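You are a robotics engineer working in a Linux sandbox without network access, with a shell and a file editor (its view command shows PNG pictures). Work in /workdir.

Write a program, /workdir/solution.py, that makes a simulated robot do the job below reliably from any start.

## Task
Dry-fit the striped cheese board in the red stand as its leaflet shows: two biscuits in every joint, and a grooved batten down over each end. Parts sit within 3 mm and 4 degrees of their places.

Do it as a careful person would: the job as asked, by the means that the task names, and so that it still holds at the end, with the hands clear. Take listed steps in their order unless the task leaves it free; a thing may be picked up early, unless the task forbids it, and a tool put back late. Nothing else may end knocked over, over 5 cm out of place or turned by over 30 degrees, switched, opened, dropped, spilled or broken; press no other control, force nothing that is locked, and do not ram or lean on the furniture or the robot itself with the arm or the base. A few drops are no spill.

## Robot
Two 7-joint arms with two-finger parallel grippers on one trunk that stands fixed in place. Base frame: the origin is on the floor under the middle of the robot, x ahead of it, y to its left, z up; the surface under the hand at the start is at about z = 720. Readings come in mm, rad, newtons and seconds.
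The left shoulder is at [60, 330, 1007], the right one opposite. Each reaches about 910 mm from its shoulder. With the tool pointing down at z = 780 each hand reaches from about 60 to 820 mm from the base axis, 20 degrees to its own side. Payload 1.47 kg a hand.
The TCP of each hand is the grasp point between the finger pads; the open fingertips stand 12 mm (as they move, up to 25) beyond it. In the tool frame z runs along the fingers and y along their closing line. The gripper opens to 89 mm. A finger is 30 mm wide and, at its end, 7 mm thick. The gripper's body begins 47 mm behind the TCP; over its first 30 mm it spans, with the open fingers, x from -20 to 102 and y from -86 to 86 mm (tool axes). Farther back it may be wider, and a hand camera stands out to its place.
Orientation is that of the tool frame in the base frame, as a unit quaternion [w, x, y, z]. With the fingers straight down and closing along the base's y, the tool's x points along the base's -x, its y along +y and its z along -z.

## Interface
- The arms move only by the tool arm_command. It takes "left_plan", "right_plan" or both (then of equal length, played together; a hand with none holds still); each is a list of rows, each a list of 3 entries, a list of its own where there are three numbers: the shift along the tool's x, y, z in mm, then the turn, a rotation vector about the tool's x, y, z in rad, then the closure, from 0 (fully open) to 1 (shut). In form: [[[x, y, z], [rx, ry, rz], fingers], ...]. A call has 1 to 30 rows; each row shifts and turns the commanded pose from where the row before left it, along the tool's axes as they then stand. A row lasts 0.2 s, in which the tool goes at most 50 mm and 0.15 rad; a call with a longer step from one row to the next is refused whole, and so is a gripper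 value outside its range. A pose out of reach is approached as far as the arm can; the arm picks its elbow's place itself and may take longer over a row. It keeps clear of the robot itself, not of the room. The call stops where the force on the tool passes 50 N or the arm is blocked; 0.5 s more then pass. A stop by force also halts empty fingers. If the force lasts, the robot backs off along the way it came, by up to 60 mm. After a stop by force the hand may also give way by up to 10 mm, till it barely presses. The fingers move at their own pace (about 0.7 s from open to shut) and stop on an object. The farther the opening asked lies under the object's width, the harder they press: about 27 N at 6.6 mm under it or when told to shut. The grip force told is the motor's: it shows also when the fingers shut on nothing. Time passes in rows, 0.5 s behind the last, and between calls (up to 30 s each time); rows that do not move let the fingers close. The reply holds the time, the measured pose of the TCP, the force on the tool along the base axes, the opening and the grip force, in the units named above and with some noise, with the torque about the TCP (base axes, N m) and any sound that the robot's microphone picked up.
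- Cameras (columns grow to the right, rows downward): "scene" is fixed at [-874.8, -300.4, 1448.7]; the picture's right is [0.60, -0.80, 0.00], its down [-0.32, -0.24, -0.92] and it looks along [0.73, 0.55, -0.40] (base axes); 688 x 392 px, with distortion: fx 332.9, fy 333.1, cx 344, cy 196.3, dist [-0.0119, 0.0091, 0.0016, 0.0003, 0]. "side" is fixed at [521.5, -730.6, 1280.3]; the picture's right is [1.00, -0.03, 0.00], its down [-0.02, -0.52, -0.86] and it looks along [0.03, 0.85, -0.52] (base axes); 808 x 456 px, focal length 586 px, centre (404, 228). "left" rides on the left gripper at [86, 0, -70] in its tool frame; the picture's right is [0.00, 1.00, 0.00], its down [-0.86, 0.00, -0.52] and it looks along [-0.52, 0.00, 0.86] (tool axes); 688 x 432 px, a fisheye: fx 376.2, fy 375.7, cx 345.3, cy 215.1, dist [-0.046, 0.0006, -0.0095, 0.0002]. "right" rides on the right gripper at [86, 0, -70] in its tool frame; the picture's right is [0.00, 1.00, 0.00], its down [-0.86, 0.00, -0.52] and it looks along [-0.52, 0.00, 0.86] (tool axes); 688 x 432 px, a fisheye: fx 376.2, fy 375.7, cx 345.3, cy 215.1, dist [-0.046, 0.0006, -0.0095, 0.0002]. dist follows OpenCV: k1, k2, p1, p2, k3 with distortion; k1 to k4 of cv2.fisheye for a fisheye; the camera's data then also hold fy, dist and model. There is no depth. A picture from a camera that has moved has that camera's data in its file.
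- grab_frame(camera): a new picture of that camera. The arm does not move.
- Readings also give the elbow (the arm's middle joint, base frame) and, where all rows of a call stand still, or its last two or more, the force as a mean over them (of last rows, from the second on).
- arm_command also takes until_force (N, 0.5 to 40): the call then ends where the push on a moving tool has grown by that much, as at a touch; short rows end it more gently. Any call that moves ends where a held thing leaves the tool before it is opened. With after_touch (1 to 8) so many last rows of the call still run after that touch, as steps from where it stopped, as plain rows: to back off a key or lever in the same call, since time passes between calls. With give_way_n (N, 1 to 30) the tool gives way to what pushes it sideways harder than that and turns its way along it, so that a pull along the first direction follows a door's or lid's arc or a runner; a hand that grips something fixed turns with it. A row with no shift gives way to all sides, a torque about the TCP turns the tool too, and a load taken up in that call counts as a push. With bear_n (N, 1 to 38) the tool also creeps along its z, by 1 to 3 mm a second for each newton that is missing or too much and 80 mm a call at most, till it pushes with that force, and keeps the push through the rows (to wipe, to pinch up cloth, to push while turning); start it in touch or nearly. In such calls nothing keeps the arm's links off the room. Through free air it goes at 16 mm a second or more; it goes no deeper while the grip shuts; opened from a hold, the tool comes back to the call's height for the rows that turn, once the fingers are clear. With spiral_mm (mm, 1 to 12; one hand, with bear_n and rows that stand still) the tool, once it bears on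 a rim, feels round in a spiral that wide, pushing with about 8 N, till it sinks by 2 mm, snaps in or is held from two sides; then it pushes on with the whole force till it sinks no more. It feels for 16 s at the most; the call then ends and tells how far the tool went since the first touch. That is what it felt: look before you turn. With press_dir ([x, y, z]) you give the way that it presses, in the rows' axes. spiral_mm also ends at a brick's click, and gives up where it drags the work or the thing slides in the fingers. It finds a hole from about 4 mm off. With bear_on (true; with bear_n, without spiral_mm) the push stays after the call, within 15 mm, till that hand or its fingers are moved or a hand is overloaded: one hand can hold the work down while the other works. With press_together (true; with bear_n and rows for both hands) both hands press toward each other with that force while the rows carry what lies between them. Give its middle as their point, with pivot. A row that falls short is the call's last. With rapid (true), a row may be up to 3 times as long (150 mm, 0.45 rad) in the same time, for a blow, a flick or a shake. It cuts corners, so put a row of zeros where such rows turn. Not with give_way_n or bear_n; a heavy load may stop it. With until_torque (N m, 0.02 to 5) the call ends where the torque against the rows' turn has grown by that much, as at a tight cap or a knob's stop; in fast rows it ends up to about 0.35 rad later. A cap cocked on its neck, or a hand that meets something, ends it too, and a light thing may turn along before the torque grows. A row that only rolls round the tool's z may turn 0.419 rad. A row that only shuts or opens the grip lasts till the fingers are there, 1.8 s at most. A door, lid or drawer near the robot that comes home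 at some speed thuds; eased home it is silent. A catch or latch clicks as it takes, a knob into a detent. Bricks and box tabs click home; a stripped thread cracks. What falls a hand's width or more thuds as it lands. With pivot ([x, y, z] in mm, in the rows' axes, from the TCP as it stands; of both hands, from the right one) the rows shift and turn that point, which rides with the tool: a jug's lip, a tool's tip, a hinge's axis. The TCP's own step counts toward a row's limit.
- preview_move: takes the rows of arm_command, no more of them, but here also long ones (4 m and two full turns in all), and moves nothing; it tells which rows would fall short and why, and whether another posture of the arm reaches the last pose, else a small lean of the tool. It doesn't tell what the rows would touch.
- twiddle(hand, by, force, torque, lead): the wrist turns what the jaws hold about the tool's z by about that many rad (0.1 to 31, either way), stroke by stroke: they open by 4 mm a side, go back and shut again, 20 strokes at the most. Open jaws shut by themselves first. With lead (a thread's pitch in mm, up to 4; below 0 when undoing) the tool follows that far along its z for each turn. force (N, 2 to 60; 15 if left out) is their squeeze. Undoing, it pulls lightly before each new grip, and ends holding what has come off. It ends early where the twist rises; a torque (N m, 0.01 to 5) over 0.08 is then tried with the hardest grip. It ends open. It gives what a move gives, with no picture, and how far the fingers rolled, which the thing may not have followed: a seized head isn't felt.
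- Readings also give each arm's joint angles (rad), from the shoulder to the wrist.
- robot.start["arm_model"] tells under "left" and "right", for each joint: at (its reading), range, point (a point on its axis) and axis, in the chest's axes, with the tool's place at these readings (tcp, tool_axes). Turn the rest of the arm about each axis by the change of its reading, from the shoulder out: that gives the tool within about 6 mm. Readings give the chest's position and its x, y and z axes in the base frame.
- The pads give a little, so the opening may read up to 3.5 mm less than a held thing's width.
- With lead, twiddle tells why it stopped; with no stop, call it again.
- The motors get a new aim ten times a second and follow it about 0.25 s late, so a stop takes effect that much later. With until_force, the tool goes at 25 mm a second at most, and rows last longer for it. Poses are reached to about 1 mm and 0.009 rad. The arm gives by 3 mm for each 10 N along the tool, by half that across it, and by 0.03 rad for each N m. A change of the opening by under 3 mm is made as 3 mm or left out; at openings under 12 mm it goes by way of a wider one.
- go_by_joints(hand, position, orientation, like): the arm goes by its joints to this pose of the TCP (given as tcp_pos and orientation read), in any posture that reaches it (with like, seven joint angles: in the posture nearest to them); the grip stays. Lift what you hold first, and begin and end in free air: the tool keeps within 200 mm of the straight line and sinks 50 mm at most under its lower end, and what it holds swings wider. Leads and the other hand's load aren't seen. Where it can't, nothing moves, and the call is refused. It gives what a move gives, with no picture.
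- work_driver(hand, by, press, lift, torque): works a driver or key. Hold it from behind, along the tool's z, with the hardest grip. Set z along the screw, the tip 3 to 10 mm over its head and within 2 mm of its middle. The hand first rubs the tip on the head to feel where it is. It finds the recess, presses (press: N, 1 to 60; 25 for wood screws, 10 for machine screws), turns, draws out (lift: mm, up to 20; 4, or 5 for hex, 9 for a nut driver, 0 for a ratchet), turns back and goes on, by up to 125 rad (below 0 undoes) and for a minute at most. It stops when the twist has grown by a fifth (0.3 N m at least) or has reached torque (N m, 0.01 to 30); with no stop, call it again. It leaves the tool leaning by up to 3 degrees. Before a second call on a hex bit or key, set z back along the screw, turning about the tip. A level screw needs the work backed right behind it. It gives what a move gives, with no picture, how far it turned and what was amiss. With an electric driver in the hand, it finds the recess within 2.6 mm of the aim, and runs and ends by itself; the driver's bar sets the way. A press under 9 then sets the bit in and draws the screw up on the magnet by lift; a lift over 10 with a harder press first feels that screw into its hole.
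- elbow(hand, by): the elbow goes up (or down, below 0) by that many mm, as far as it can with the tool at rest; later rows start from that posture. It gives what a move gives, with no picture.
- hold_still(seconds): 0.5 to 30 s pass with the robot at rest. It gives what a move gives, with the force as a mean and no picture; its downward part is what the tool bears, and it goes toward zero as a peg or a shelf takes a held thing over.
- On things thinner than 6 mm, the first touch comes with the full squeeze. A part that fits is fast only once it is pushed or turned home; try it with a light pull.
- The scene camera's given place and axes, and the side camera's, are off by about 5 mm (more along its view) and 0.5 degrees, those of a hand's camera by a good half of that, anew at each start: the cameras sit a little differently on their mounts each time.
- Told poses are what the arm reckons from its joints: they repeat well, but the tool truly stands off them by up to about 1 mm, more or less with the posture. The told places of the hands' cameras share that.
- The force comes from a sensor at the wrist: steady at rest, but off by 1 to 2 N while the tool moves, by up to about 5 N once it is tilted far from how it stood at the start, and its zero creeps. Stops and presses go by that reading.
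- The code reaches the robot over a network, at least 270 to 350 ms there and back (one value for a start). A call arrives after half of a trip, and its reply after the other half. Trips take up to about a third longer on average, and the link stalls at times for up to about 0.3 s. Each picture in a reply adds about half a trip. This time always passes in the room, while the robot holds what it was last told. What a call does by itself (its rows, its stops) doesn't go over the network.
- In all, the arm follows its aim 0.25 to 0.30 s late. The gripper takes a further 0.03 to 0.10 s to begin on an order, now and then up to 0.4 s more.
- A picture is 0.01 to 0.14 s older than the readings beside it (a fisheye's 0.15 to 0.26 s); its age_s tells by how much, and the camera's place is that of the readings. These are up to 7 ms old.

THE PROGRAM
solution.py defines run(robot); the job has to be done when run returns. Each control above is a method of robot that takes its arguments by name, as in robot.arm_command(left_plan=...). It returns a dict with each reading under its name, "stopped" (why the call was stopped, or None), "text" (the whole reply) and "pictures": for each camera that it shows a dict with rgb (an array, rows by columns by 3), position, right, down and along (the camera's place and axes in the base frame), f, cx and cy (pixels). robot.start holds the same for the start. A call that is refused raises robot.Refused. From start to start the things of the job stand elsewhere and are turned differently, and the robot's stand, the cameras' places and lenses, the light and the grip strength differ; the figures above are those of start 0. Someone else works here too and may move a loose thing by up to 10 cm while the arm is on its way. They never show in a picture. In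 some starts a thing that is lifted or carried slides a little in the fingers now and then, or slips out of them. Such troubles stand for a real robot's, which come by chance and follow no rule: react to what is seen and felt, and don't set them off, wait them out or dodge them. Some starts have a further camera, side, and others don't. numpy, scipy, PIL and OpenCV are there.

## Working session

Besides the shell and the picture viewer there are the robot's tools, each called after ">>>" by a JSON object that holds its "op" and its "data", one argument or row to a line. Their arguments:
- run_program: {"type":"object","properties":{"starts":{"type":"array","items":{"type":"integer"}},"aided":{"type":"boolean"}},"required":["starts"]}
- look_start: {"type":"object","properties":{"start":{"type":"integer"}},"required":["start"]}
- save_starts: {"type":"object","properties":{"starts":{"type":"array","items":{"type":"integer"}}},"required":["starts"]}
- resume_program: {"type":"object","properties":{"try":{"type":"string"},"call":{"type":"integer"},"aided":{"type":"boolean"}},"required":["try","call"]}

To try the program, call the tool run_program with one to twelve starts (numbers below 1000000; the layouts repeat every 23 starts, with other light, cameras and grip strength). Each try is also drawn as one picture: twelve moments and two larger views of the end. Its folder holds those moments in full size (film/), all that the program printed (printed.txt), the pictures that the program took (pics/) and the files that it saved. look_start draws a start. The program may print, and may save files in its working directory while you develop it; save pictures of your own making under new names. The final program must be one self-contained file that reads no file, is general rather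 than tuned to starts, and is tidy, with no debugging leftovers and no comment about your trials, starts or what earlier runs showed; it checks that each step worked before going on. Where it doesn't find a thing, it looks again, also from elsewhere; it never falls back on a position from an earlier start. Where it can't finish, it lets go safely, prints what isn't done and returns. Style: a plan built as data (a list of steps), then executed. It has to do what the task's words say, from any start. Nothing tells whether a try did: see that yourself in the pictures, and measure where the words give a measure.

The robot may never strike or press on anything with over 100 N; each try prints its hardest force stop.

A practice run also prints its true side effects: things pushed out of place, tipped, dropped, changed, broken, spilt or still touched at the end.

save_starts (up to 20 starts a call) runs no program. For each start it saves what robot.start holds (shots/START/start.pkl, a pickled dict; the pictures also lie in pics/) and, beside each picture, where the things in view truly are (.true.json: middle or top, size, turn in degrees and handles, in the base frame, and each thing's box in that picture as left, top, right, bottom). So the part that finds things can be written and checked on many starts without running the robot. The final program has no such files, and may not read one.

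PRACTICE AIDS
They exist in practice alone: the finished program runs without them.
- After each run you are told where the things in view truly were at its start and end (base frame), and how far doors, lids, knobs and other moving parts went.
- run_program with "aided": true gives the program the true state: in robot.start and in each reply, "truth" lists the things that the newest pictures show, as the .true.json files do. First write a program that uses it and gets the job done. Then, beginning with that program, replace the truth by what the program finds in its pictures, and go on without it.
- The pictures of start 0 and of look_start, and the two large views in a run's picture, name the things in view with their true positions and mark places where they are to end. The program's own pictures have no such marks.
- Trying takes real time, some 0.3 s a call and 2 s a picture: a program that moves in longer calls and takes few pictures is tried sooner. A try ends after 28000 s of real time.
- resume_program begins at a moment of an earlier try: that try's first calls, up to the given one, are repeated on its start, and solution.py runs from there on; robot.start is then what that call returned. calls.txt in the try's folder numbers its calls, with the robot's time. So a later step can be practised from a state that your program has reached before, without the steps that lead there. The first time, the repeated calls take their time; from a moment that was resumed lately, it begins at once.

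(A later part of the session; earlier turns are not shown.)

```bash
cd /workdir; cat src/50_job.py
```

```text
# ---------------------------------------------------------------- the job

# Where the hands look from: x, y, z and lean in degrees. The later rounds are for what the first doesn't show.
SURVEY_ROUNDS = [{"left": [(580, 400, 1020, 42), (580, 170, 1020, 42)], "right": [(580, -350, 1020, 42), (580, -120, 1020, 42)]},
                 {"left": [(690, 330, 1010, 36), (520, 60, 980, 30)], "right": [(690, -250, 1040, 36), (520, -250, 980, 30)]}]
STUDY_ANGLES = [(0, 62), (30, 38), (0, 18), (-30, 38)]  # pitch and lean in degrees
SIDE_STEP = np.array([-45.0, 0.0, 0.0])  # toward the robot, to see past a held part
SEARCH = [(0, across) for across in (0, 0.9, -0.9, 1.8, -1.8, 2.7, -2.7)]  # along and across the board
BATTEN_SEARCH = [(0.4, 0), (1.8, 0), (0.4, 0.9), (0.4, -0.9), (1.8, 1), (1.8, -1), (3.0, 0), (-1.0, 0), (0.4, 1.8), (0.4, -1.8)]
SEATED, RACKED = 5.5, 3.0  # a part that misses its joint, or its slot in the rack, stops twice as high
BATTEN_STAND_OFF = 2.5
FOLLOW = 0.4  # the share of its offset across the board that a stave passes on to the next
TOLERANCE = {STAVE_SHAPE: 1.6, BISCUIT_SHAPE: 2.3, BATTEN_SHAPE: 1.8}  # beyond which a part is set right
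LIKE_ENOUGH = 0.6
DRAG_PRESS = 1.5  # mm by which the arm is made to give, for about 5 N
ATTEMPTS = 12


def eased(hand, part):
    """The tool pose that brings the held part to this pose, tilted no more than the arm's reach asks for."""
    tools = [tilted(part, tilt) * hand.load.pose.inverse() for tilt in EASED]
    return next((tool for tool in tools if hand.stretch(tool) <= MOST_STRETCH), min(tools, key=hand.stretch))


def present_hold(hand):
    """The hold that a hand has on its load."""
    return Hold(Grip(hand, hand.load.pose.inverse(), hand.grip_width, hand.origin.grip.depth, 0.0), hand.held(), 0, 0.0, 0.0)


def as_lying(load):
    """A held part turned to lie lengthwise under the tool."""
    flat = [side for side in SIDES if side.R[2, load.kind.shape.half.argmax()] == 0]
    return Part(load.kind, min(flat, key=lambda side: (side * load.pose.inverse()).R[2, 2]), True, True)


def looking_at(hand, R, point, distance):
    """The tool pose of this orientation from which the camera looks straight at a point."""
    camera = Pose(R=R) * hand.mount
    return Pose(point - camera.to_base([0, 0, distance]), R)


class Job:
    def __init__(self, robot):
        self.hands = [Hand(robot, side) for side in ("left", "right")]
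        self.steps = leaflet_steps()
        self.stand, self.rack, self.holder = None, None, None
        self.slots = []  # of the rack, as boxes
        self.bare = np.zeros((len(PlanView.X), len(PlanView.Y)), bool)
        self.loose = []
        self.fitted = {}  # for each step done, its part as seen, in the stand's axes
        self.put_in = {}  # for each step whose part has gone in, the hold by which it did
        self.doubts = []  # the places at which a part could not be taken
        self.study_turns = itertools.cycle((0.0, 0.3, -0.3))  # so that a second study of a part gives new pictures
        self.active = None

    # The scene

    def board(self, without=None):
        """The parts that have been put in."""
        return [self.fitted.get(step, step.part).carried(self.stand) for step in self.put_in if step is not without]

    def open_steps(self):
        return [step for step in self.steps if step not in self.fitted]

    def fixtures(self):
        return [box for box in (self.stand and STAND_SHAPE.box(self.stand), self.rack, self.holder) if box]

    def obstacles(self, without=None):
        """Everything on the bench but a loose part or that of a step."""
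        return self.fixtures() + [part.box for part in self.loose + self.board(without) if part is not without]

    def wooden(self, without=None):
        """The wooden things whose places are known."""
        return [part.box for part in self.loose + self.board() if part is not without]

    def stray_wood(self, views, without=None):
        hollows = [Box(self.stand.raised((STAND[2] - POCKET[2]) / 2), POCKET / 2), *self.slots]
        return StrayWood(views, self.wooden(without) + [self.holder] * bool(self.holder), self.obstacles(without), hollows)

    def use(self, hand):
        """Makes room for this hand."""
        self.active = hand
        for other in self.hands:
            if other is not hand and other.miss(other.rest) > 20.0:
                other.retire(self.obstacles() + hand.boxes())

    def get_ready(self):
        for hand in self.hands:
            hand.retire(self.obstacles())

    def overview(self, hand, stations):
        """Views of the bench from above. The first ones also show where the camera sits on the hand."""
        self.use(hand)
        hand.open(FULL_OPENING)
        shots = []
        for *point, lean in stations:
            hand.travel(Pose(point, orientation(0, 0, math.radians(lean))), self.obstacles())
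            shots.append((hand.picture(), hand.tool))
        if hand.mount is NOMINAL_MOUNT:
            mount, share = calibrate_mount([picture for picture, _ in shots])
            if share < 0.5:
                raise Mishap(f"the {hand.side} camera does not show the fingers clearly")
            hand.mount = mount
            hand.bench = PlanView(hand.view(*shots[-1])).bench
        return [hand.view(*shot).behind([part.box for part in self.board()]) for shot in shots]

    def missing(self):
        """The kinds of the parts that are neither fitted nor known on the bench, largest first."""
        kinds = Counter(step.part.kind for step in self.open_steps()) - Counter(part.kind for part in self.loose)
        return sorted(kinds.elements(), key=lambda kind: -kind.shape.half.prod())

    def survey(self):
        """Finds the stand and the parts that are not in it yet. If any is missing, it looks again from elsewhere, and
        then for parts that have fallen."""
        views, found = [], []
        for stations in SURVEY_ROUNDS:
            for hand in sorted(self.hands, key=lambda hand: hand is not self.active):
                views += self.overview(hand, stations[hand.side])
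            survey = Survey(views)
            self.bare |= survey.bare
            self.stand, self.rack = self.stand or survey.stand(), self.rack or survey.rack()
            if self.stand and self.rack:
                self.loose = found
                parts = survey.parts(self.missing(), self.rack, self.slots, self.holder, self.wooden())
                found += [part for part in parts if self.doubts_about(part) < 2]
                if not self.missing():
                    break
        if not (self.stand and self.rack):
            raise Mishap("the stand or the biscuit rack is not to be seen")
        self.holder = self.holder or holder_of([part for part in self.loose if part.kind is GROOVED_BATTEN])
        self.slots = self.slots or [part.box.grown(1.0) for part in self.loose if part.kind is OVAL_BISCUIT]
        for kind in self.missing():
            pose, likeness = self.stray_wood(views).find(kind.shape, self.bench_area())
            if likeness > LIKE_ENOUGH:
                self.loose.append(Part(kind, pose, free=True, fallen=True))
        for part in self.loose:
            self.bare |= (part.free and not part.fallen) & (part.box.distance(PlanView.grid(part.pose.p[2])) < 30)

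    def bench_area(self):
        """Where on the plan a part may lie."""
        area = cv2.morphologyEx(self.bare.astype(np.uint8), cv2.MORPH_CLOSE, np.ones((41, 41), np.uint8)) > 0
        fixtures = np.any([box.distance(PlanView.grid(box.pose.p[2])) < 30 for box in self.fixtures()], axis=0)
        return (area | fixtures) & (PlanView.X < FARTHEST_X)[:, None]

    def take_bearings(self, hand):
        """Looks closely at the stand, whose height is known, to learn how far the hand's readings are off in height."""
        self.use(hand)
        hand.open(STAVE[1], wait=False)
        R = orientation(-hand.mirror * math.pi / 2, 0, math.radians(38))
        view = hand.look_from(looking_at(hand, R, self.stand.p, 250.0), self.obstacles())
        pose, share = locate([view.behind([part.box for part in self.loose])], STAND_SHAPE, self.stand,
                             [8, 6, 5, 0, 0, 0.015], [3, 3, 3, 0.004, 0.004, 0.008], BENCH_Z + STAND[2] - 6.0)
        if share < 0.5:
            raise Mishap("the stand is not to be seen clearly")
        hand.allow_for(pose.p[2] - self.stand.p[2])
        self.stand = squared(pose, self.stand.p[2])

    def recover(self):
        """After a mishap: empties the hand, draws it back and finds all parts anew."""
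        self.clear_hand()
        self.survey()

    def clear_hand(self):
        hand = self.active
        if hand and hand.load:
            self.put_back(hand)
        elif hand:
            hand.open(hand.opening + 2 * FINGER_ROOM if hand.closure == 1.0 and hand.opening > 1.0 else hand.opening)
            hand.play([hand.within_reach(hand.aim.raised(70.0))], 20.0)

    def lay_down(self):
        """Lowers whatever a hand still holds till it touches, and lets it go."""
        for hand in self.hands:
            if hand.load:
                hand.feel(hand.within_reach(hand.aim.raised(BENCH_Z - hand.aim.p[2])), 3.0, 8.0)
                self.let_go(hand, LIFT)

    # Taking a part

    @contextlib.contextmanager
    def doubting(self, part):
        """Notes the place if a part can't be taken there."""
        try:
            yield
        except Mishap:
            self.doubts.append(part.pose.p)
            raise

    def doubts_about(self, part):
        return sum(part.box.distance(point) < 5.0 for point in self.doubts)

    def sight(self, view, part):
        """Where a resting part is in a close picture."""
        if part.kind is GROOVED_BATTEN:
            return locate_standing_batten([view], part.pose.p, 6.0)
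        shift = (min(25.0, part.kind.shape.half[0] / 3), 7.0, 7.0)
        return locate_resting([view], part.kind.shape, part.pose, shift, 0.08, part.floor)

    def look_before_taking(self, transfer):
        """Looks at the part from above its grip, and tells whether it is near enough to where it was thought to be."""
        hold, hand, part = transfer.take, transfer.take.grip.hand, transfer.take.part
        self.use(hand)
        hand.open(hold.opening, wait=False)
        top = part.pose.p + UP * (part.box.corners()[:, 2].max() - part.pose.p[2])
        distance = 205.0 if part.kind.shape is STAVE_SHAPE else 165.0
        view = hand.look_from(looking_at(hand, hold.tool().R, top, distance), self.obstacles(),
                              [hold.tool(LIFT), hold.tool()], transfer.put.tool())
        pose, share = self.sight(view, part)
        if share < 0.45:
            raise Mishap(f"the {part.kind.name} is not where it was seen")
        turned, part.pose = np.linalg.norm(turn_between(part.pose.R, pose.R)), squared(pose, part.pose.p[2])
        return turned < 0.15

    def is_still_there(self, hold, strict):
        """Goes over the part and makes sure that nobody has moved it meanwhile."""
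        hand, part = hold.grip.hand, hold.part
        hand.travel(hold.tool(hold.grip.depth + 8.0), self.obstacles())
        pose, share = locate_resting([hand.view()], part.kind.shape, part.pose, 5.0, 0.04, part.floor, whole=strict)
        return share > (0.42 if strict else 0.3) and np.linalg.norm((pose.p - part.pose.p)[:2]) < 4.0

    def take(self, hold):
        """Grips the part from above it and lifts it."""
        hand, part = hold.grip.hand, hold.part
        with self.doubting(part):
            self.grasp(hold)
        self.loose.remove(part)
        hand.origin = hold
        hand.play([hand.aim.shifted(way_up(part, hand.aim) * hold.lift)], 12.0)

    def grasp(self, hold):
        hand, part = hold.grip.hand, hold.part
        thin = part.kind is OVAL_BISCUIT and hold.grip.depth < 1.0  # the fingertips then go down till they touch
        if hand.feel(hold.tool(-4.0 * thin), 4.0 if thin else 5.0) and not (thin and hand.miss(hold.tool(-3.0)) < 6.0):
            raise Mishap(f"the {hand.side} hand met something on its way down to the {part.kind.name}")
        hand.shut(Part(part.kind, tilted(part, hold.tilt)), hold.grip.width)

    def fetch(self, part, plan):
        """Plans a transfer of a part, looks at the part, plans again if need be, and takes it."""
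        with self.doubting(part):
            for looks in range(4):
                transfer = plan()
                if transfer is None:
                    return None
                if self.look_before_taking(transfer) and self.is_still_there(transfer.take, strict=looks < 2):
                    break
            else:
                raise Mishap(f"the looks at the {part.kind.name} disagree")
        self.take(transfer.take)
        return transfer

    def let_go(self, hand, depth):
        hand.open(hand.grip_width + 2 * FINGER_ROOM)
        hand.play([hand.aim.raised(depth + 12.0)], 20.0)

    # Setting a part aside

    def obstacles_at(self, step, without):
        """What will be in the way when it is this step's turn."""
        earlier = self.steps[:self.steps.index(step)]
        due = {other.part.kind for other in earlier} - {other.part.kind for other in self.steps[len(earlier):]}
        return (self.fixtures() + [other.part.carried(self.stand).box.grown([0, 6, 0]) for other in earlier]
                + [part.box for part in self.loose if part is not without and part.kind not in due])

    def plan_aside(self, takes, part, step):
        obstacles = self.obstacles(part)
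        return plan_setting_aside(takes, step.part.carried(self.stand), Room(self.bare, obstacles).spots(Part(part.kind, part.pose)),
                                  self.hands, obstacles, self.obstacles_at(step, part))

    def set_aside(self, part, step):
        """Stands a part on the bench where it can be taken up for its step."""
        def plan():
            grips = fitting_grips(self.hands, part.kind) + carrying_grips(self.hands, part)
            return self.plan_aside(best_grips(taking_holds(grips, part), self.obstacles(part)), part, step)

        transfer = self.fetch(part, plan)
        return transfer and self.set_down(transfer.put)

    def set_down(self, hold, height=15.0):
        hand, spot = hold.grip.hand, hold.part
        tool = tilted(spot, hold.tilt) * hand.load.pose.inverse()
        hand.travel(tool.raised(height), self.obstacles(), [tool])
        hand.feel(tool.raised(-6.0), 3.0, 2.0)
        moved = Part(spot.kind, squared(hand.held().pose, spot.pose.p[2]), True, spot.fallen)
        self.loose.append(moved)
        self.let_go(hand, hold.grip.depth)
        return moved

    def put_back(self, hand):
        """Puts a held biscuit back in the rack if it came from there, and any other part on the bench."""
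        hold, kind = hand.origin, hand.load.kind
        self.use(hand)
        hand.play([hand.within_reach(hand.aim.raised(min(kind.travel + 20.0, 1100.0 - hand.aim.p[2])))], 12.0)
        if kind is OVAL_BISCUIT and not hold.part.fallen:
< truncated lines 294-353 >
...ted(shift)])
        if hand.feel(hold.tool(-8.0), 3.0):
            start = hand.aim.raised(-DRAG_PRESS)
            hand.play([start])
            hand.feel(start.shifted(shift), 15.0, 8.0)
            part.pose = part.pose.shifted((hand.tool.p - start.p) * [1, 1, 0])
        hand.play([hand.within_reach(hand.aim.raised(LIFT))], 12.0)

    def retrieve(self, part, place):
        """Picks a fallen part up and, unless that grip will do, passes it to the other hand. Where it lies badly for
        that, it is first laid between the hands or slid into the open. Returns the hold by which it can be fitted."""
        for _ in range(5):
            self.study(part)
            obstacles = self.obstacles(part)
            wider = [box.grown(1.5 * self.doubts_about(part)) for box in obstacles]
            for pose in part.twins(0) if part.kind is GROOVED_BATTEN else ():
                part.pose = pose
                if transfer := plan_fitting(self.hands, part, place, wider):
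                    self.pick_up(transfer.take, transfer.put.tool())
                    return transfer.put
            takes = best_grips(taking_holds(rescue_grips(self.hands, part), part), wider, 8)
            if handover := plan_handover(takes, place, self.hands, self.obstacles()):
                self.pick_up(handover.take, handover.offering)
                return self.pass_on(handover.take.grip.hand, place)
            room = Room(self.bare, obstacles)
            if transfer := plan_laying_out(takes, room.spots(part), obstacles):
                self.pick_up(transfer.take, transfer.put.tool())
                part = self.set_down(transfer.put)
            elif slide := plan_drag(self.hands, part, room, obstacles):
                self.drag(*slide)
            else:
                break
        raise Mishap(f"no hand can pick the fallen {part.kind.name} up")

    def see_offered(self, giver, handover):
        """The other hand looks twice at the part in this one. Tells whether it is about where it was assumed to be."""
        grip = handover.grip
        taker, part, shape = grip.hand, giver.held(), giver.load.kind.outline
        taker.open(grip.width + 2 * FINGER_ROOM, wait=False)
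        tool, views = part.pose * grip.tool, []
        for R in (turn(0.5 * unit(np.cross(giver.tool.R[:, 2], tool.R[:, 2]))) @ tool.R, tool.R):
            looking = looking_at(taker, R, tool.p, 150.0 + 0.5 * shape.half.max())
            view = taker.look_from(looking, self.obstacles() + giver.boxes(), [tool], handover.put.tool())
            views.append(view.behind([box.carried(giver.tool) for box in finger_boxes(giver.opening)]))
        pose = right_way_round(views, Part(part.kind, locate_offered(views, shape, part.pose)))
        giver.load.pose = giver.tool.inverse() * pose
        return np.linalg.norm(turn_between(pose.R, part.pose.R)) < 0.25 and np.linalg.norm(pose.p - part.pose.p) < 12.0

    def take_over(self, giver, handover):
        """The other hand grips the part that this one offers. Whichever is left without it draws back."""
        grip, tool = handover.put.grip, giver.held().pose * handover.grip.tool
        taker, part = grip.hand, Part(giver.load.kind, tool * grip.tool.inverse())
        taker.travel(backed_off(tool), self.obstacles() + giver.boxes(), [tool])
        try:
            if taker.feel(tool, 5.0):
                raise Mishap(f"the {taker.side} hand met something on its way to the {part.kind.name}")
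            taker.shut(part, grip.width)
            taker.origin = replace(giver.origin, grip=grip)
        finally:
            empty, self.active = (giver, taker) if taker.load else (taker, giver)
            empty.open((giver.grip_width if taker.load else grip.width) + 2 * FINGER_ROOM)
            empty.play([backed_off(empty.aim)], 12.0)
        self.use(taker)

    def pass_on(self, giver, place):
        """Passes the held part to the other hand. Returns the hold by which that one can fit it."""
        for _ in range(3):
            self.use(giver)
            handover = plan_handover([present_hold(giver)], place, self.hands, self.obstacles())
            if handover is None:
                break
            giver.travel(handover.offering, self.obstacles())
            if self.see_offered(giver, handover):
                self.take_over(giver, handover)
                return handover.put
        raise Mishap(f"the {place.kind.name} could not be passed from hand to hand")

    # Fitting a part

    def stand_in(self, view):
        """The stand's pose as this picture shows it."""
        view = view.behind([part.box for part in self.board()])
        pose, share = locate_top([view], STAND_SHAPE, self.stand, (7.0, 4.0, 0.0), 0.015, whole=False)
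        return squared(pose, self.stand.p[2]) if share > 0.4 else self.stand

    def seat_in(self, view, step):
        """The stand's axes as the joint for this step has them in this picture. A biscuit goes by the stave under it;
        other parts do so in part, to keep the board from wandering off the stand's middle."""
        staves = [part.pose for part in self.fitted.values() if part.kind.shape is STAVE_SHAPE]
        if not staves:
            return self.stand_in(view)
        top, expected = staves[-1], self.stand * staves[-1]
        along = 14.0 if step.part.kind is GROOVED_BATTEN else 5.0
        pose, share = locate_top([view], STAVE_SHAPE, expected, (along, 5.0, 5.0), 0.025, whole=False)
        if share < 0.4:
            raise Mishap("the board is not to be seen clearly")
        follow = 1.0 if step.part.kind is OVAL_BISCUIT else FOLLOW
        return squared(pose, expected.p[2]) * top.inverse() * Pose.level([0, follow * top.p[1], 0], follow * top.yaw)

    def take_aim(self, hold, step):
        """Looks at the held part and the board together. Returns the part at its place, as seen, and how far the board
        overhangs that place: along the board, a batten goes by the stand."""
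        hand, kind, pose = hold.grip.hand, hold.part.kind, hold.part.pose
        beside = SIDE_STEP + UP * (kind.travel + 14.0)
        if kind is OVAL_BISCUIT:
            back = -hold.tool().R[:, 2] @ self.stand.R[:, 0]
            beside = UP * 55.0 + self.stand.R[:, 0] * (math.copysign(SLOT_OFFSET, back) - step.part.pose.p[0])
        way_in = [eased(hand, Part(kind, pose.raised(height))) for height in np.linspace(kind.travel + 4.0, 0, 3)]
        view = hand.look_from(pose.shifted(beside) * hand.load.pose.inverse(), self.obstacles(), way_in)
        expected = hand.held().pose
        seen, share = locate_held(view, kind.shape, expected)
        if share > 0.4:
            hand.load.pose = between_pads(hand.tool.inverse() * seen)
        if share <= 0.4 or (kind is GROOVED_BATTEN and np.linalg.norm(seen.p - expected.p) > 4.0):
            raise Mishap(f"the {kind.name} has slid in the fingers")
        view, in_stand = view.behind([hand.held().box.grown(1.5)]), self.stand.inverse() * pose
        goal = self.seat_in(view, step) * in_stand
        overhang = goal.to_local(self.stand_in(view).to_base(in_stand.p))[0] if kind is GROOVED_BATTEN else 0.0
        return Part(kind, goal * Pose([overhang, 0, 0])), overhang

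    def lower(self, hand, goal, start, end, force):
        """Lowers the held part, feeling its way, between two heights over a pose. Returns the height it got to."""
        hand.settle(eased(hand, Part(goal.kind, goal.pose.raised(start))), UP)
        hand.feel(eased(hand, Part(goal.kind, goal.pose.raised(end))), force, 2.0 if start - end < 30 else 5.0)
        return hand.held().pose.p[2] - goal.pose.p[2]

    def search(self, hand, goal, start, nudges, seated=SEATED):
        """Lowers the held part onto a pose, and tries a little beside it while it stops short."""
        for along, across in nudges:
            height = self.lower(hand, Part(goal.kind, goal.pose * Pose([along, across, 0])), start, -6.0, goal.kind.push)
            if height < seated:
                return True
            start = min(start, height + 5.0)
        return False

    def seat(self, hand, goal, overhang):
        """Puts the held part into its joint. A batten slides down a little off the board and closes up at the foot."""
        kind, start = goal.kind, goal.kind.travel + 4.0
        if kind is not GROOVED_BATTEN:
            return self.search(hand, goal, start, SEARCH)
        foot, stand_off = POCKET[2] + 4.0, max(BATTEN_STAND_OFF, overhang + 1.0)
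        for k, (_, across) in enumerate(SEARCH):
            off = Part(kind, goal.pose * Pose([-stand_off - 0.5 * k, across, 0]))
            height = self.lower(hand, off, start, foot, kind.push)
            if height < foot + 3.0:
                return self.search(hand, goal, foot, BATTEN_SEARCH)
            start = height + 5.0
        return False

    def see_fitted(self, step, aside):
        """Looks at a part that has been put in. Returns its pose and its place as seen, or None."""
        hold = self.put_in[step]
        hand, kind, meant = hold.grip.hand, hold.part.kind, hold.part
        top = meant.pose.raised(kind.shape.half[2]).p
        tool = looking_at(hand, hold.tool().R, top, 215.0 if kind.shape is STAVE_SHAPE else 170.0)
        view = hand.look_from(tool.shifted(SIDE_STEP * aside), self.obstacles())
        axes = self.seat_in(view.behind([meant.box]), step) if kind is OVAL_BISCUIT else self.stand_in(view)
        place = axes * self.stand.inverse() * meant.pose
        if kind is OVAL_BISCUIT:
            pose, share = locate([view], kind.shape, place, [4, 0.6, 0, 0, 0, 0], [3, 0.4, 0.7, 0.02, 0.02, 0.004], place.p[2] - 1.0)
        else:
            pose, share = locate_top([view], kind.shape, place, (8.0, 4.0, 4.0), 0.03)
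        return (squared(pose, place.p[2]), place) if share > 0.4 else None

    def check(self, step):
        """Makes sure that a part sits in its place, and sets it right where two looks show that it doesn't."""
        hold, kind = self.put_in[step], step.part.kind
        self.use(hold.grip.hand)
        hold.grip.hand.open(hold.grip.width + 2 * FINGER_ROOM, wait=False)
        for tries_left in (2, 1, 0):
            looks = []
            for aside in (2.0, 1.0, 1.5) if kind is OVAL_BISCUIT else (0.0, 1.0, 0.5):
                look = self.see_fitted(step, aside) if len(looks) < 2 else None
                if look:
                    seen, place = look
                    offset, twist = (seen.p - place.p) @ self.stand.R, turn_between(place.R, seen.R)
                    if abs(offset[0]) < (TOLERANCE[kind.shape] if tries_left else 3.0):
                        self.fitted[step] = Part(kind, Pose(step.part.pose.p + offset, turn(twist) @ step.part.pose.R))
                        return
                    looks.append((Part(kind, seen), offset[0]))
            if not looks or not tries_left:
                break
            self.set_right(step, *looks[0])
        raise Mishap(f"the {kind.name} is not seen in its place")

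    def set_right(self, step, part, offset):
        """Takes hold of a part in the board again and moves it back along the board by its offset."""
        hold = Hold(self.put_in[step].grip, part, self.put_in[step].tilt, 0.0, 0.0)
        hand = hold.grip.hand
        hand.travel(hold.tool(hold.grip.depth + 8.0), self.obstacles(step))
        self.grasp(hold)
        hand.play([hand.aim.raised(4.0)])
        self.lower(hand, Part(part.kind, part.pose.shifted(-offset * self.stand.R[:, 0])), 4.0, -6.0, part.kind.push)
        self.let_go(hand, hold.grip.depth)

    def fetch_for(self, step):
        """Gets a part for this step into a hand that can fit it."""
        kind, place = step.part.kind, step.part.carried(self.stand)
        parts = [part for part in self.loose if part.kind is kind]
        parts.sort(key=lambda part: part.pose.p[0] * (1 if kind is GROOVED_BATTEN else -1))
        if not parts:
            raise Mishap(f"no {kind.name} is to be seen")
        for part in parts:
            if part.fallen:
                return self.retrieve(part, place)
        transfer = None
        for part in parts:
            transfer = transfer or self.fetch(part, lambda: plan_fitting(self.hands, part, place, self.obstacles(part)))
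        if transfer is None:
            part = self.set_aside(parts[0], step)
            transfer = part and self.fetch(part, lambda: plan_fitting(self.hands, part, place, self.obstacles(part)))
        if transfer is None:
            raise Mishap(f"no hand can fit the {kind.name}")
        return transfer.put

    def insert(self, step):
        """Fetches a part for this step and puts it in. A batten that has met something needs a new grip."""
        if step.part.kind.shape is STAVE_SHAPE:
            self.bring_out_staves()
        hold = self.fetch_for(step)
        hand, kind = hold.grip.hand, step.part.kind
        for _ in range(1 if kind is GROOVED_BATTEN else 2):
            goal, overhang = self.take_aim(hold, step)
            self.put_in[step] = hold  # should it slip out now, it may well drop into its place
            if self.seat(hand, goal, overhang):
                return self.let_go(hand, hold.grip.depth)
            del self.put_in[step]
            hand.play([eased(hand, Part(kind, goal.pose.raised(kind.travel + 10.0)))], 12.0)
        raise Mishap(f"the {kind.name} does not go in")

    def fit(self, step):
        """Does a step and checks it. A part that went in counts as fallen out again if none is missing on the bench."""
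        kind = step.part.kind
        if [part.kind for part in self.loose].count(kind) == [other.part.kind for other in self.open_steps()].count(kind):
            self.put_in.pop(step, None)
        if step not in self.put_in:
            self.insert(step)
        self.check(step)


def run(robot):
    job = Job(robot)
    plan = [("bring the hands to the bench", job.get_ready),
            ("find the parts", job.survey),
            *[(f"take the {hand.side} hand's bearings", functools.partial(job.take_bearings, hand)) for hand in job.hands[::-1]],
            *[(f"fit {step.name}", functools.partial(job.fit, step)) for step in job.steps],
            *[(f"look again at the {step.name}", functools.partial(job.check, step)) for step in job.steps[-2:]],
            ("take the hands away", job.get_ready)]
    for done, (name, action) in enumerate(plan):
        for attempt in range(ATTEMPTS):
            try:
                if attempt:
                    job.recover()
                action()
                break
            except (Mishap, robot.Refused) as trouble:
                print(f"{name}: {trouble}")
        else:
            for last_action in (job.clear_hand, job.lay_down, job.get_ready):
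                with contextlib.suppress(Mishap, robot.Refused):
                    last_action()
            print("Not done: " + "; ".join(name for name, _ in plan[done:]))
            return
    print("The board is dry-fitted.")
```

```bash
cd /workdir; sed -n 290,356p src/50_job.py; cat dev/h.py
```

```text
        hold, kind = hand.origin, hand.load.kind
        self.use(hand)
        hand.play([hand.within_reach(hand.aim.raised(min(kind.travel + 20.0, 1100.0 - hand.aim.p[2])))], 12.0)
        if kind is OVAL_BISCUIT and not hold.part.fallen:
            hand.travel(eased(hand, Part(kind, hold.part.pose.raised(30.0))), self.obstacles())
            self.search(hand, hold.part, 26.0, SEARCH, RACKED)
            return self.let_go(hand, hold.grip.depth)
        step, held = next(step for step in self.open_steps() if step.part.kind is kind), [present_hold(hand)]
        transfer = (kind is not OVAL_BISCUIT and self.plan_aside(held, hand.load, step)
                    or plan_laying_out(held, Room(self.bare, self.obstacles()).spots(as_lying(hand.load)), self.obstacles()))
        if not transfer and (hold.part.fallen or not hold.part.free):
            raise Mishap(f"there is no room to put the {kind.name} down")
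        self.set_down(transfer.put if transfer else hold, 45.0)

    def stave_steps(self):
        """Each loose stave with the step that it is meant for: of two alike, the harder one to get goes first."""
        pairs, left = [], sorted(self.loose, key=lambda part: -part.pose.p[0])
        for step in self.steps:
            part = next((part for part in left if part.kind is step.part.kind), None)
            if step not in self.fitted and part and part.kind.shape is STAVE_SHAPE:
                pairs.append((part, step))
                left.remove(part)
        return pairs

    def bring_out_staves(self):
        """Moves the staves that the rising board would shut in."""
        for part, step in self.stave_steps()[1:]:
            if not (part.fallen or plan_fitting(self.hands, part, step.part.carried(self.stand), self.obstacles_at(step, part))):
                self.set_aside(part, step)

    # Getting a fallen part back

    def study(self, part):
        """Locates a fallen part by looking at it closely from several sides."""
        hand = min(self.hands, key=lambda hand: np.linalg.norm(hand.shoulder - part.pose.p))
        self.use(hand)
        hand.open(FULL_OPENING, wait=False)
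        shape, views = part.kind.outline, []
        azimuth = math.atan2(*(part.pose.p - hand.shoulder)[1::-1]) + next(self.study_turns)
        for pitch, lean in np.radians(STUDY_ANGLES):
            tool = looking_at(hand, orientation(azimuth, pitch, lean), part.pose.p, 130.0 + shape.half.max())
            with contextlib.suppress(Mishap):
                views.append(hand.look_from(tool, self.obstacles()))
        wood = self.stray_wood(views, part)
        near = np.linalg.norm(PlanView.grid(part.pose.p[2]) - part.pose.p, axis=-1) < 50.0 + 1.5 * shape.half.max()
        pose, likeness = wood.find(shape, self.bench_area() & near) if len(views) > 1 else (None, 0.0)
        if likeness < LIKE_ENOUGH:
            raise Mishap(f"the fallen {part.kind.name} is not to be seen clearly")
        part.pose = wood.sharpened(shape, pose)
        part.pose = right_way_round(wood.views, part)

    def pick_up(self, hold, carry):
        hand = hold.grip.hand
        self.use(hand)
        hand.open(hold.opening)
        hand.travel(hold.tool(LIFT), self.obstacles(), [hold.tool()], carry)
        self.take(hold)

    def drag(self, hold, shift):
        """Sets the fingertips on a part and slides it along."""
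        hand, part = hold.grip.hand, hold.part
        self.use(hand)
        hand.open(0.0)
        hand.travel(hold.tool(LIFT), self.obstacles(), [hold.tool(), hold.tool().shifted(shift)])
        if hand.feel(hold.tool(-8.0), 3.0):
            start = hand.aim.raised(-DRAG_PRESS)
            hand.play([start])


# ======== dev harness: logging only
import pickle as _pk, time as _time, traceback as _tb
np.set_printoptions(precision=1,suppress=True,linewidth=200)
_LOG=None; _N={'call':0,'pic':0,'t':0.0,'img':0}; _FITS=[]; _TR={}
def _log(*a):
    print('%4d %6.1f'%(_N['call'],_N['t']),*a,file=_LOG,flush=True)
def _d(pose,ref):
    d=ref.inverse()*pose; return 'd%s r%s'%(d.p,(1000*Rotation.from_matrix(d.R).as_rotvec()).round())
class _Robot:
    def __init__(s,r): s._r=r; s.start=r.start; s.Refused=r.Refused
    def __getattr__(s,name):
        f=getattr(s._r,name)
        def g(**k):
            d=f(**k); _N['call']+=1; _N['t']=d.get('time_s',_N['t'])
            if name=='grab_frame':
                _N['pic']=_N['call']; _N['truth']=d.get('truth'); _TR[_N['call']]=d.get('truth')
            if d.get('stopped') or 'ound' in d['text'] : _log('   !',name,{a:b for a,b in k.items() if 'plan' not in a},str(d.get('stopped'))[:70],[l for l in d['text'].split('\n') if 'ound' in l])
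            return d
        return g
def _wrap(obj,name,after=None,before=None):
    f=obj[name] if isinstance(obj,dict) else getattr(obj,name)
    def g(*a,**k):
        if before: before(*a,**k)
        try: r=f(*a,**k)
        except Mishap as e:
            if not getattr(e,'seen',0): _log('   MISHAP in',name,e); e.seen=1
            raise
        if after: after(r,*a,**k)
        return r
    if isinstance(obj,dict): obj[name]=g
    else: setattr(obj,name,g)
_SH={id(STAND_SHAPE):'stand',id(STAVE_SHAPE):'stave',id(BISCUIT_SHAPE):'biscuit',id(BATTEN_SHAPE):'batten',id(BATTEN_END):'batten',id(BATTEN_OUTLINE):'batten'}
def _after_locate(r,views,shape,guess,slack,leeway,floor=BENCH_Z+2,whole=True):
    if _N.get('quiet'): return
    v=views[0]
    T=_N.get('truth') or []; T=T.get('things',T) if isinstance(T,dict) else T
    T=sorted([t for t in T if isinstance(t,dict) and _SH[id(shape)] in t.get('name','') and 'centre' in t],key=lambda t:np.linalg.norm(t['centre']-r[0].p))
    tr=' TRUE%s err%s yaw%s tilt%s'%(np.array(T[0]['centre']).astype(int),r[0].p-T[0]['centre'],T[0].get('yaw'),T[0].get('tilt')) if T else ''
    _log('      fit',_SH[id(shape)],'pic',getattr(v,'n',None),_d(r[0],guess),'q%.2f'%r[1],tr)
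    _FITS.append(dict(n=getattr(v,'n',None),cam=(v.camera.p,v.camera.R),clear=cv2.imencode('.png',np.minimum(v.clear/2,255).astype(np.uint8))[1],shape=_SH[id(shape)],guess=(guess.p,guess.R),pose=(r[0].p,r[0].R),q=r[1],slack=slack,leeway=leeway,floor=floor))
_wrap(globals(),'locate',_after_locate)
def _tag(r,h,*a,**k): r.n=_N['pic']
_wrap(Hand,'view',_tag)
def _st(t):
    s=stance_of(t,0); return '%s az%d pi%d le%d'%(s[:3],*np.degrees(s[3:]).round())
_wrap(Hand,'travel',lambda r,h,goal,*a,**k:_log('    travel',h.side,_st(h.tool),'miss %.1f'%h.miss(h.aim),'q',h.joints))
_wrap(Hand,'settle',lambda r,h,goal,*a,**k:_log('    settle',h.tool.p-goal.p,'miss %.1f'%h.miss(goal),'f',h.force))
_wrap(Hand,'feel',lambda r,h,goal,*a,**k:_log('    feel',r,h.tool.p-goal.p,'f',h.force,'w',h.opening))
_wrap(Hand,'shut',lambda r,h,*a,**k:_log('    shut w',h.opening,'f',h.force,'err',h.tool.p-h.aim.p))
_wrap(Hand,'play')
_wrap(Hand,'take_posture',lambda r,h,like,o:_log('    posture',h.side,h.joints,'like',like))
_wrap(Job,'lower',lambda r,*a,**k:_log('   lower -> %.1f'%r))
_wrap(Job,'see_fitted',lambda r,j,*a,**k:_log('   check',r and (r[0].p-r[1].p)@j.stand.R))
_wrap(Job,'check'); _wrap(Job,'put_back',None,lambda j,h:_log('PUTBACK'))
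_wrap(Job,'recover',None,lambda j:_log('RECOVER',j.active.side,_st(j.active.tool),'w',j.active.opening))
_wrap(Job,'take_aim',lambda r,j,hold,step:_log('   aim',(r[0].pose.p-hold.part.pose.p)@j.stand.R,'%.0f'%(1000*turn_between(hold.part.pose.R,r[0].pose.R)[2]),'over %.1f'%r[1]))
_wrap(Job,'fit',None,lambda j,step:_log('STEP',step.name))
_wrap(Job,'set_aside',None,lambda j,part,step:_log('ASIDE',part.kind.name,part.pose.p))
_wrap(Job,'take',None,lambda j,hold:_log('  take',hold.part.kind.name,hold.part.pose.p,'yaw %.1f'%np.degrees(hold.part.pose.yaw),hold.grip.hand.side,'tilt',hold.tilt))
def _true(kind,p):
    T=_N.get('truth') or []; T=T.get('things',T) if isinstance(T,dict) else T
    T=sorted([t for t in T if isinstance(t,dict) and _SH[id(kind.shape)] in t.get('name','') and 'centre' in t],key=lambda t:np.linalg.norm(t['centre']-p))
    return ' TRUE%s err%s yaw%s tilt%s'%(np.array(T[0]['centre']).astype(int),p-T[0]['centre'],T[0].get('yaw'),T[0].get('tilt')) if T else ''
def _pp(part): return '%s %s up%s yaw%d'%(part.kind.name[:8],part.pose.p,part.pose.R[2].round(2).tolist(),np.degrees(part.pose.yaw))+_true(part.kind,part.pose.p)
_ST=[]
def _keep(tag,views,shape,pose,wooden,**k):
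    _ST.append(dict(tag=tag,call=_N['call'],views=[dict(n=v.n,cam=(v.camera.p,v.camera.R),bench=v.bench,clear=cv2.imencode('.png',np.minimum(v.clear/2,255).astype(np.uint8))[1]) for v in views],shape=_SH[id(shape)],pose=pose and (pose.p,pose.R),wooden=[(b.pose.p,b.pose.R,b.half) for b in wooden],**k))
_wrap(StrayWood,'sharpened',lambda r,s,shape,guess:(_keep('sharp',s.raw,shape,r,s.wooden,guess=(guess.p,guess.R)),_log('   sharpened',_d(r,guess),'like %.2f'%s.likeness(shape,r))))
_wrap(globals(),'locate_offered',lambda r,views,shape,exp:(_keep('offer',views,shape,r,[],guess=(exp.p,exp.R)),_log('   offered',_d(r,exp),'%.2f'%mean_edge_strength(views,shape,r))))
_wrap(Job,'drag',lambda r,j,hold,shift:_log('  DRAGGED',shift,_pp(hold.part)))
_swinit=StrayWood.__init__
def _sw(s,views,wooden,*a): _swinit(s,views,wooden,*a); s.raw=views; s.wooden=wooden
StrayWood.__init__=_sw
_wrap(StrayWood,'find',lambda r,s,shape,area:(_keep('find',s.raw,shape,r[0],s.wooden,area=np.packbits(area),q=r[1]),_log('   find',_SH[id(shape)],r[0] and r[0].p,'like %.2f'%r[1])))
_wrap(Job,'study',lambda r,j,part:_log('  STUDIED',_pp(part)))
_wrap(Job,'see_offered',lambda r,j,g,grip:_log('  OFFERED',r,_pp(g.held())))
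_wrap(Job,'take_over',lambda r,j,g,grip:_log('  TAKEN OVER')); _wrap(Job,'retrieve')
_wrap(Job,'set_down',lambda r,*a,**k:_log('  SETDOWN',_pp(r)))
def _sv(r,j):
    _N['quiet']=0; _log('SURVEY stand',j.stand.p,'%.1f'%np.degrees(j.stand.yaw),[(p.kind.name[:3]+'F'*int(p.fallen),p.pose.p.round().tolist(),round(np.degrees(p.pose.yaw))) for p in j.loose])
_wrap(Job,'survey',_sv,lambda j:_N.update(quiet=1))
_run=run
_print=print
def print(*a,**k):
    if k: return _print(*a,**k)
    _print(str(' '.join(map(str,a)))[:110])
def run(robot):
    global _LOG
    _LOG=open('log.txt','w')
    try: _run(_Robot(robot))
    except Exception: _log(_tb.format_exc()); print(_tb.format_exc()[-600:])
    print('calls',_N['call'],'t',_N['t'])
    _pk.dump(_ST,open('strays.pkl','wb')); _pk.dump(_FITS,open('fits.pkl','wb')); _pk.dump(_TR,open('truth.pkl','wb'))
```

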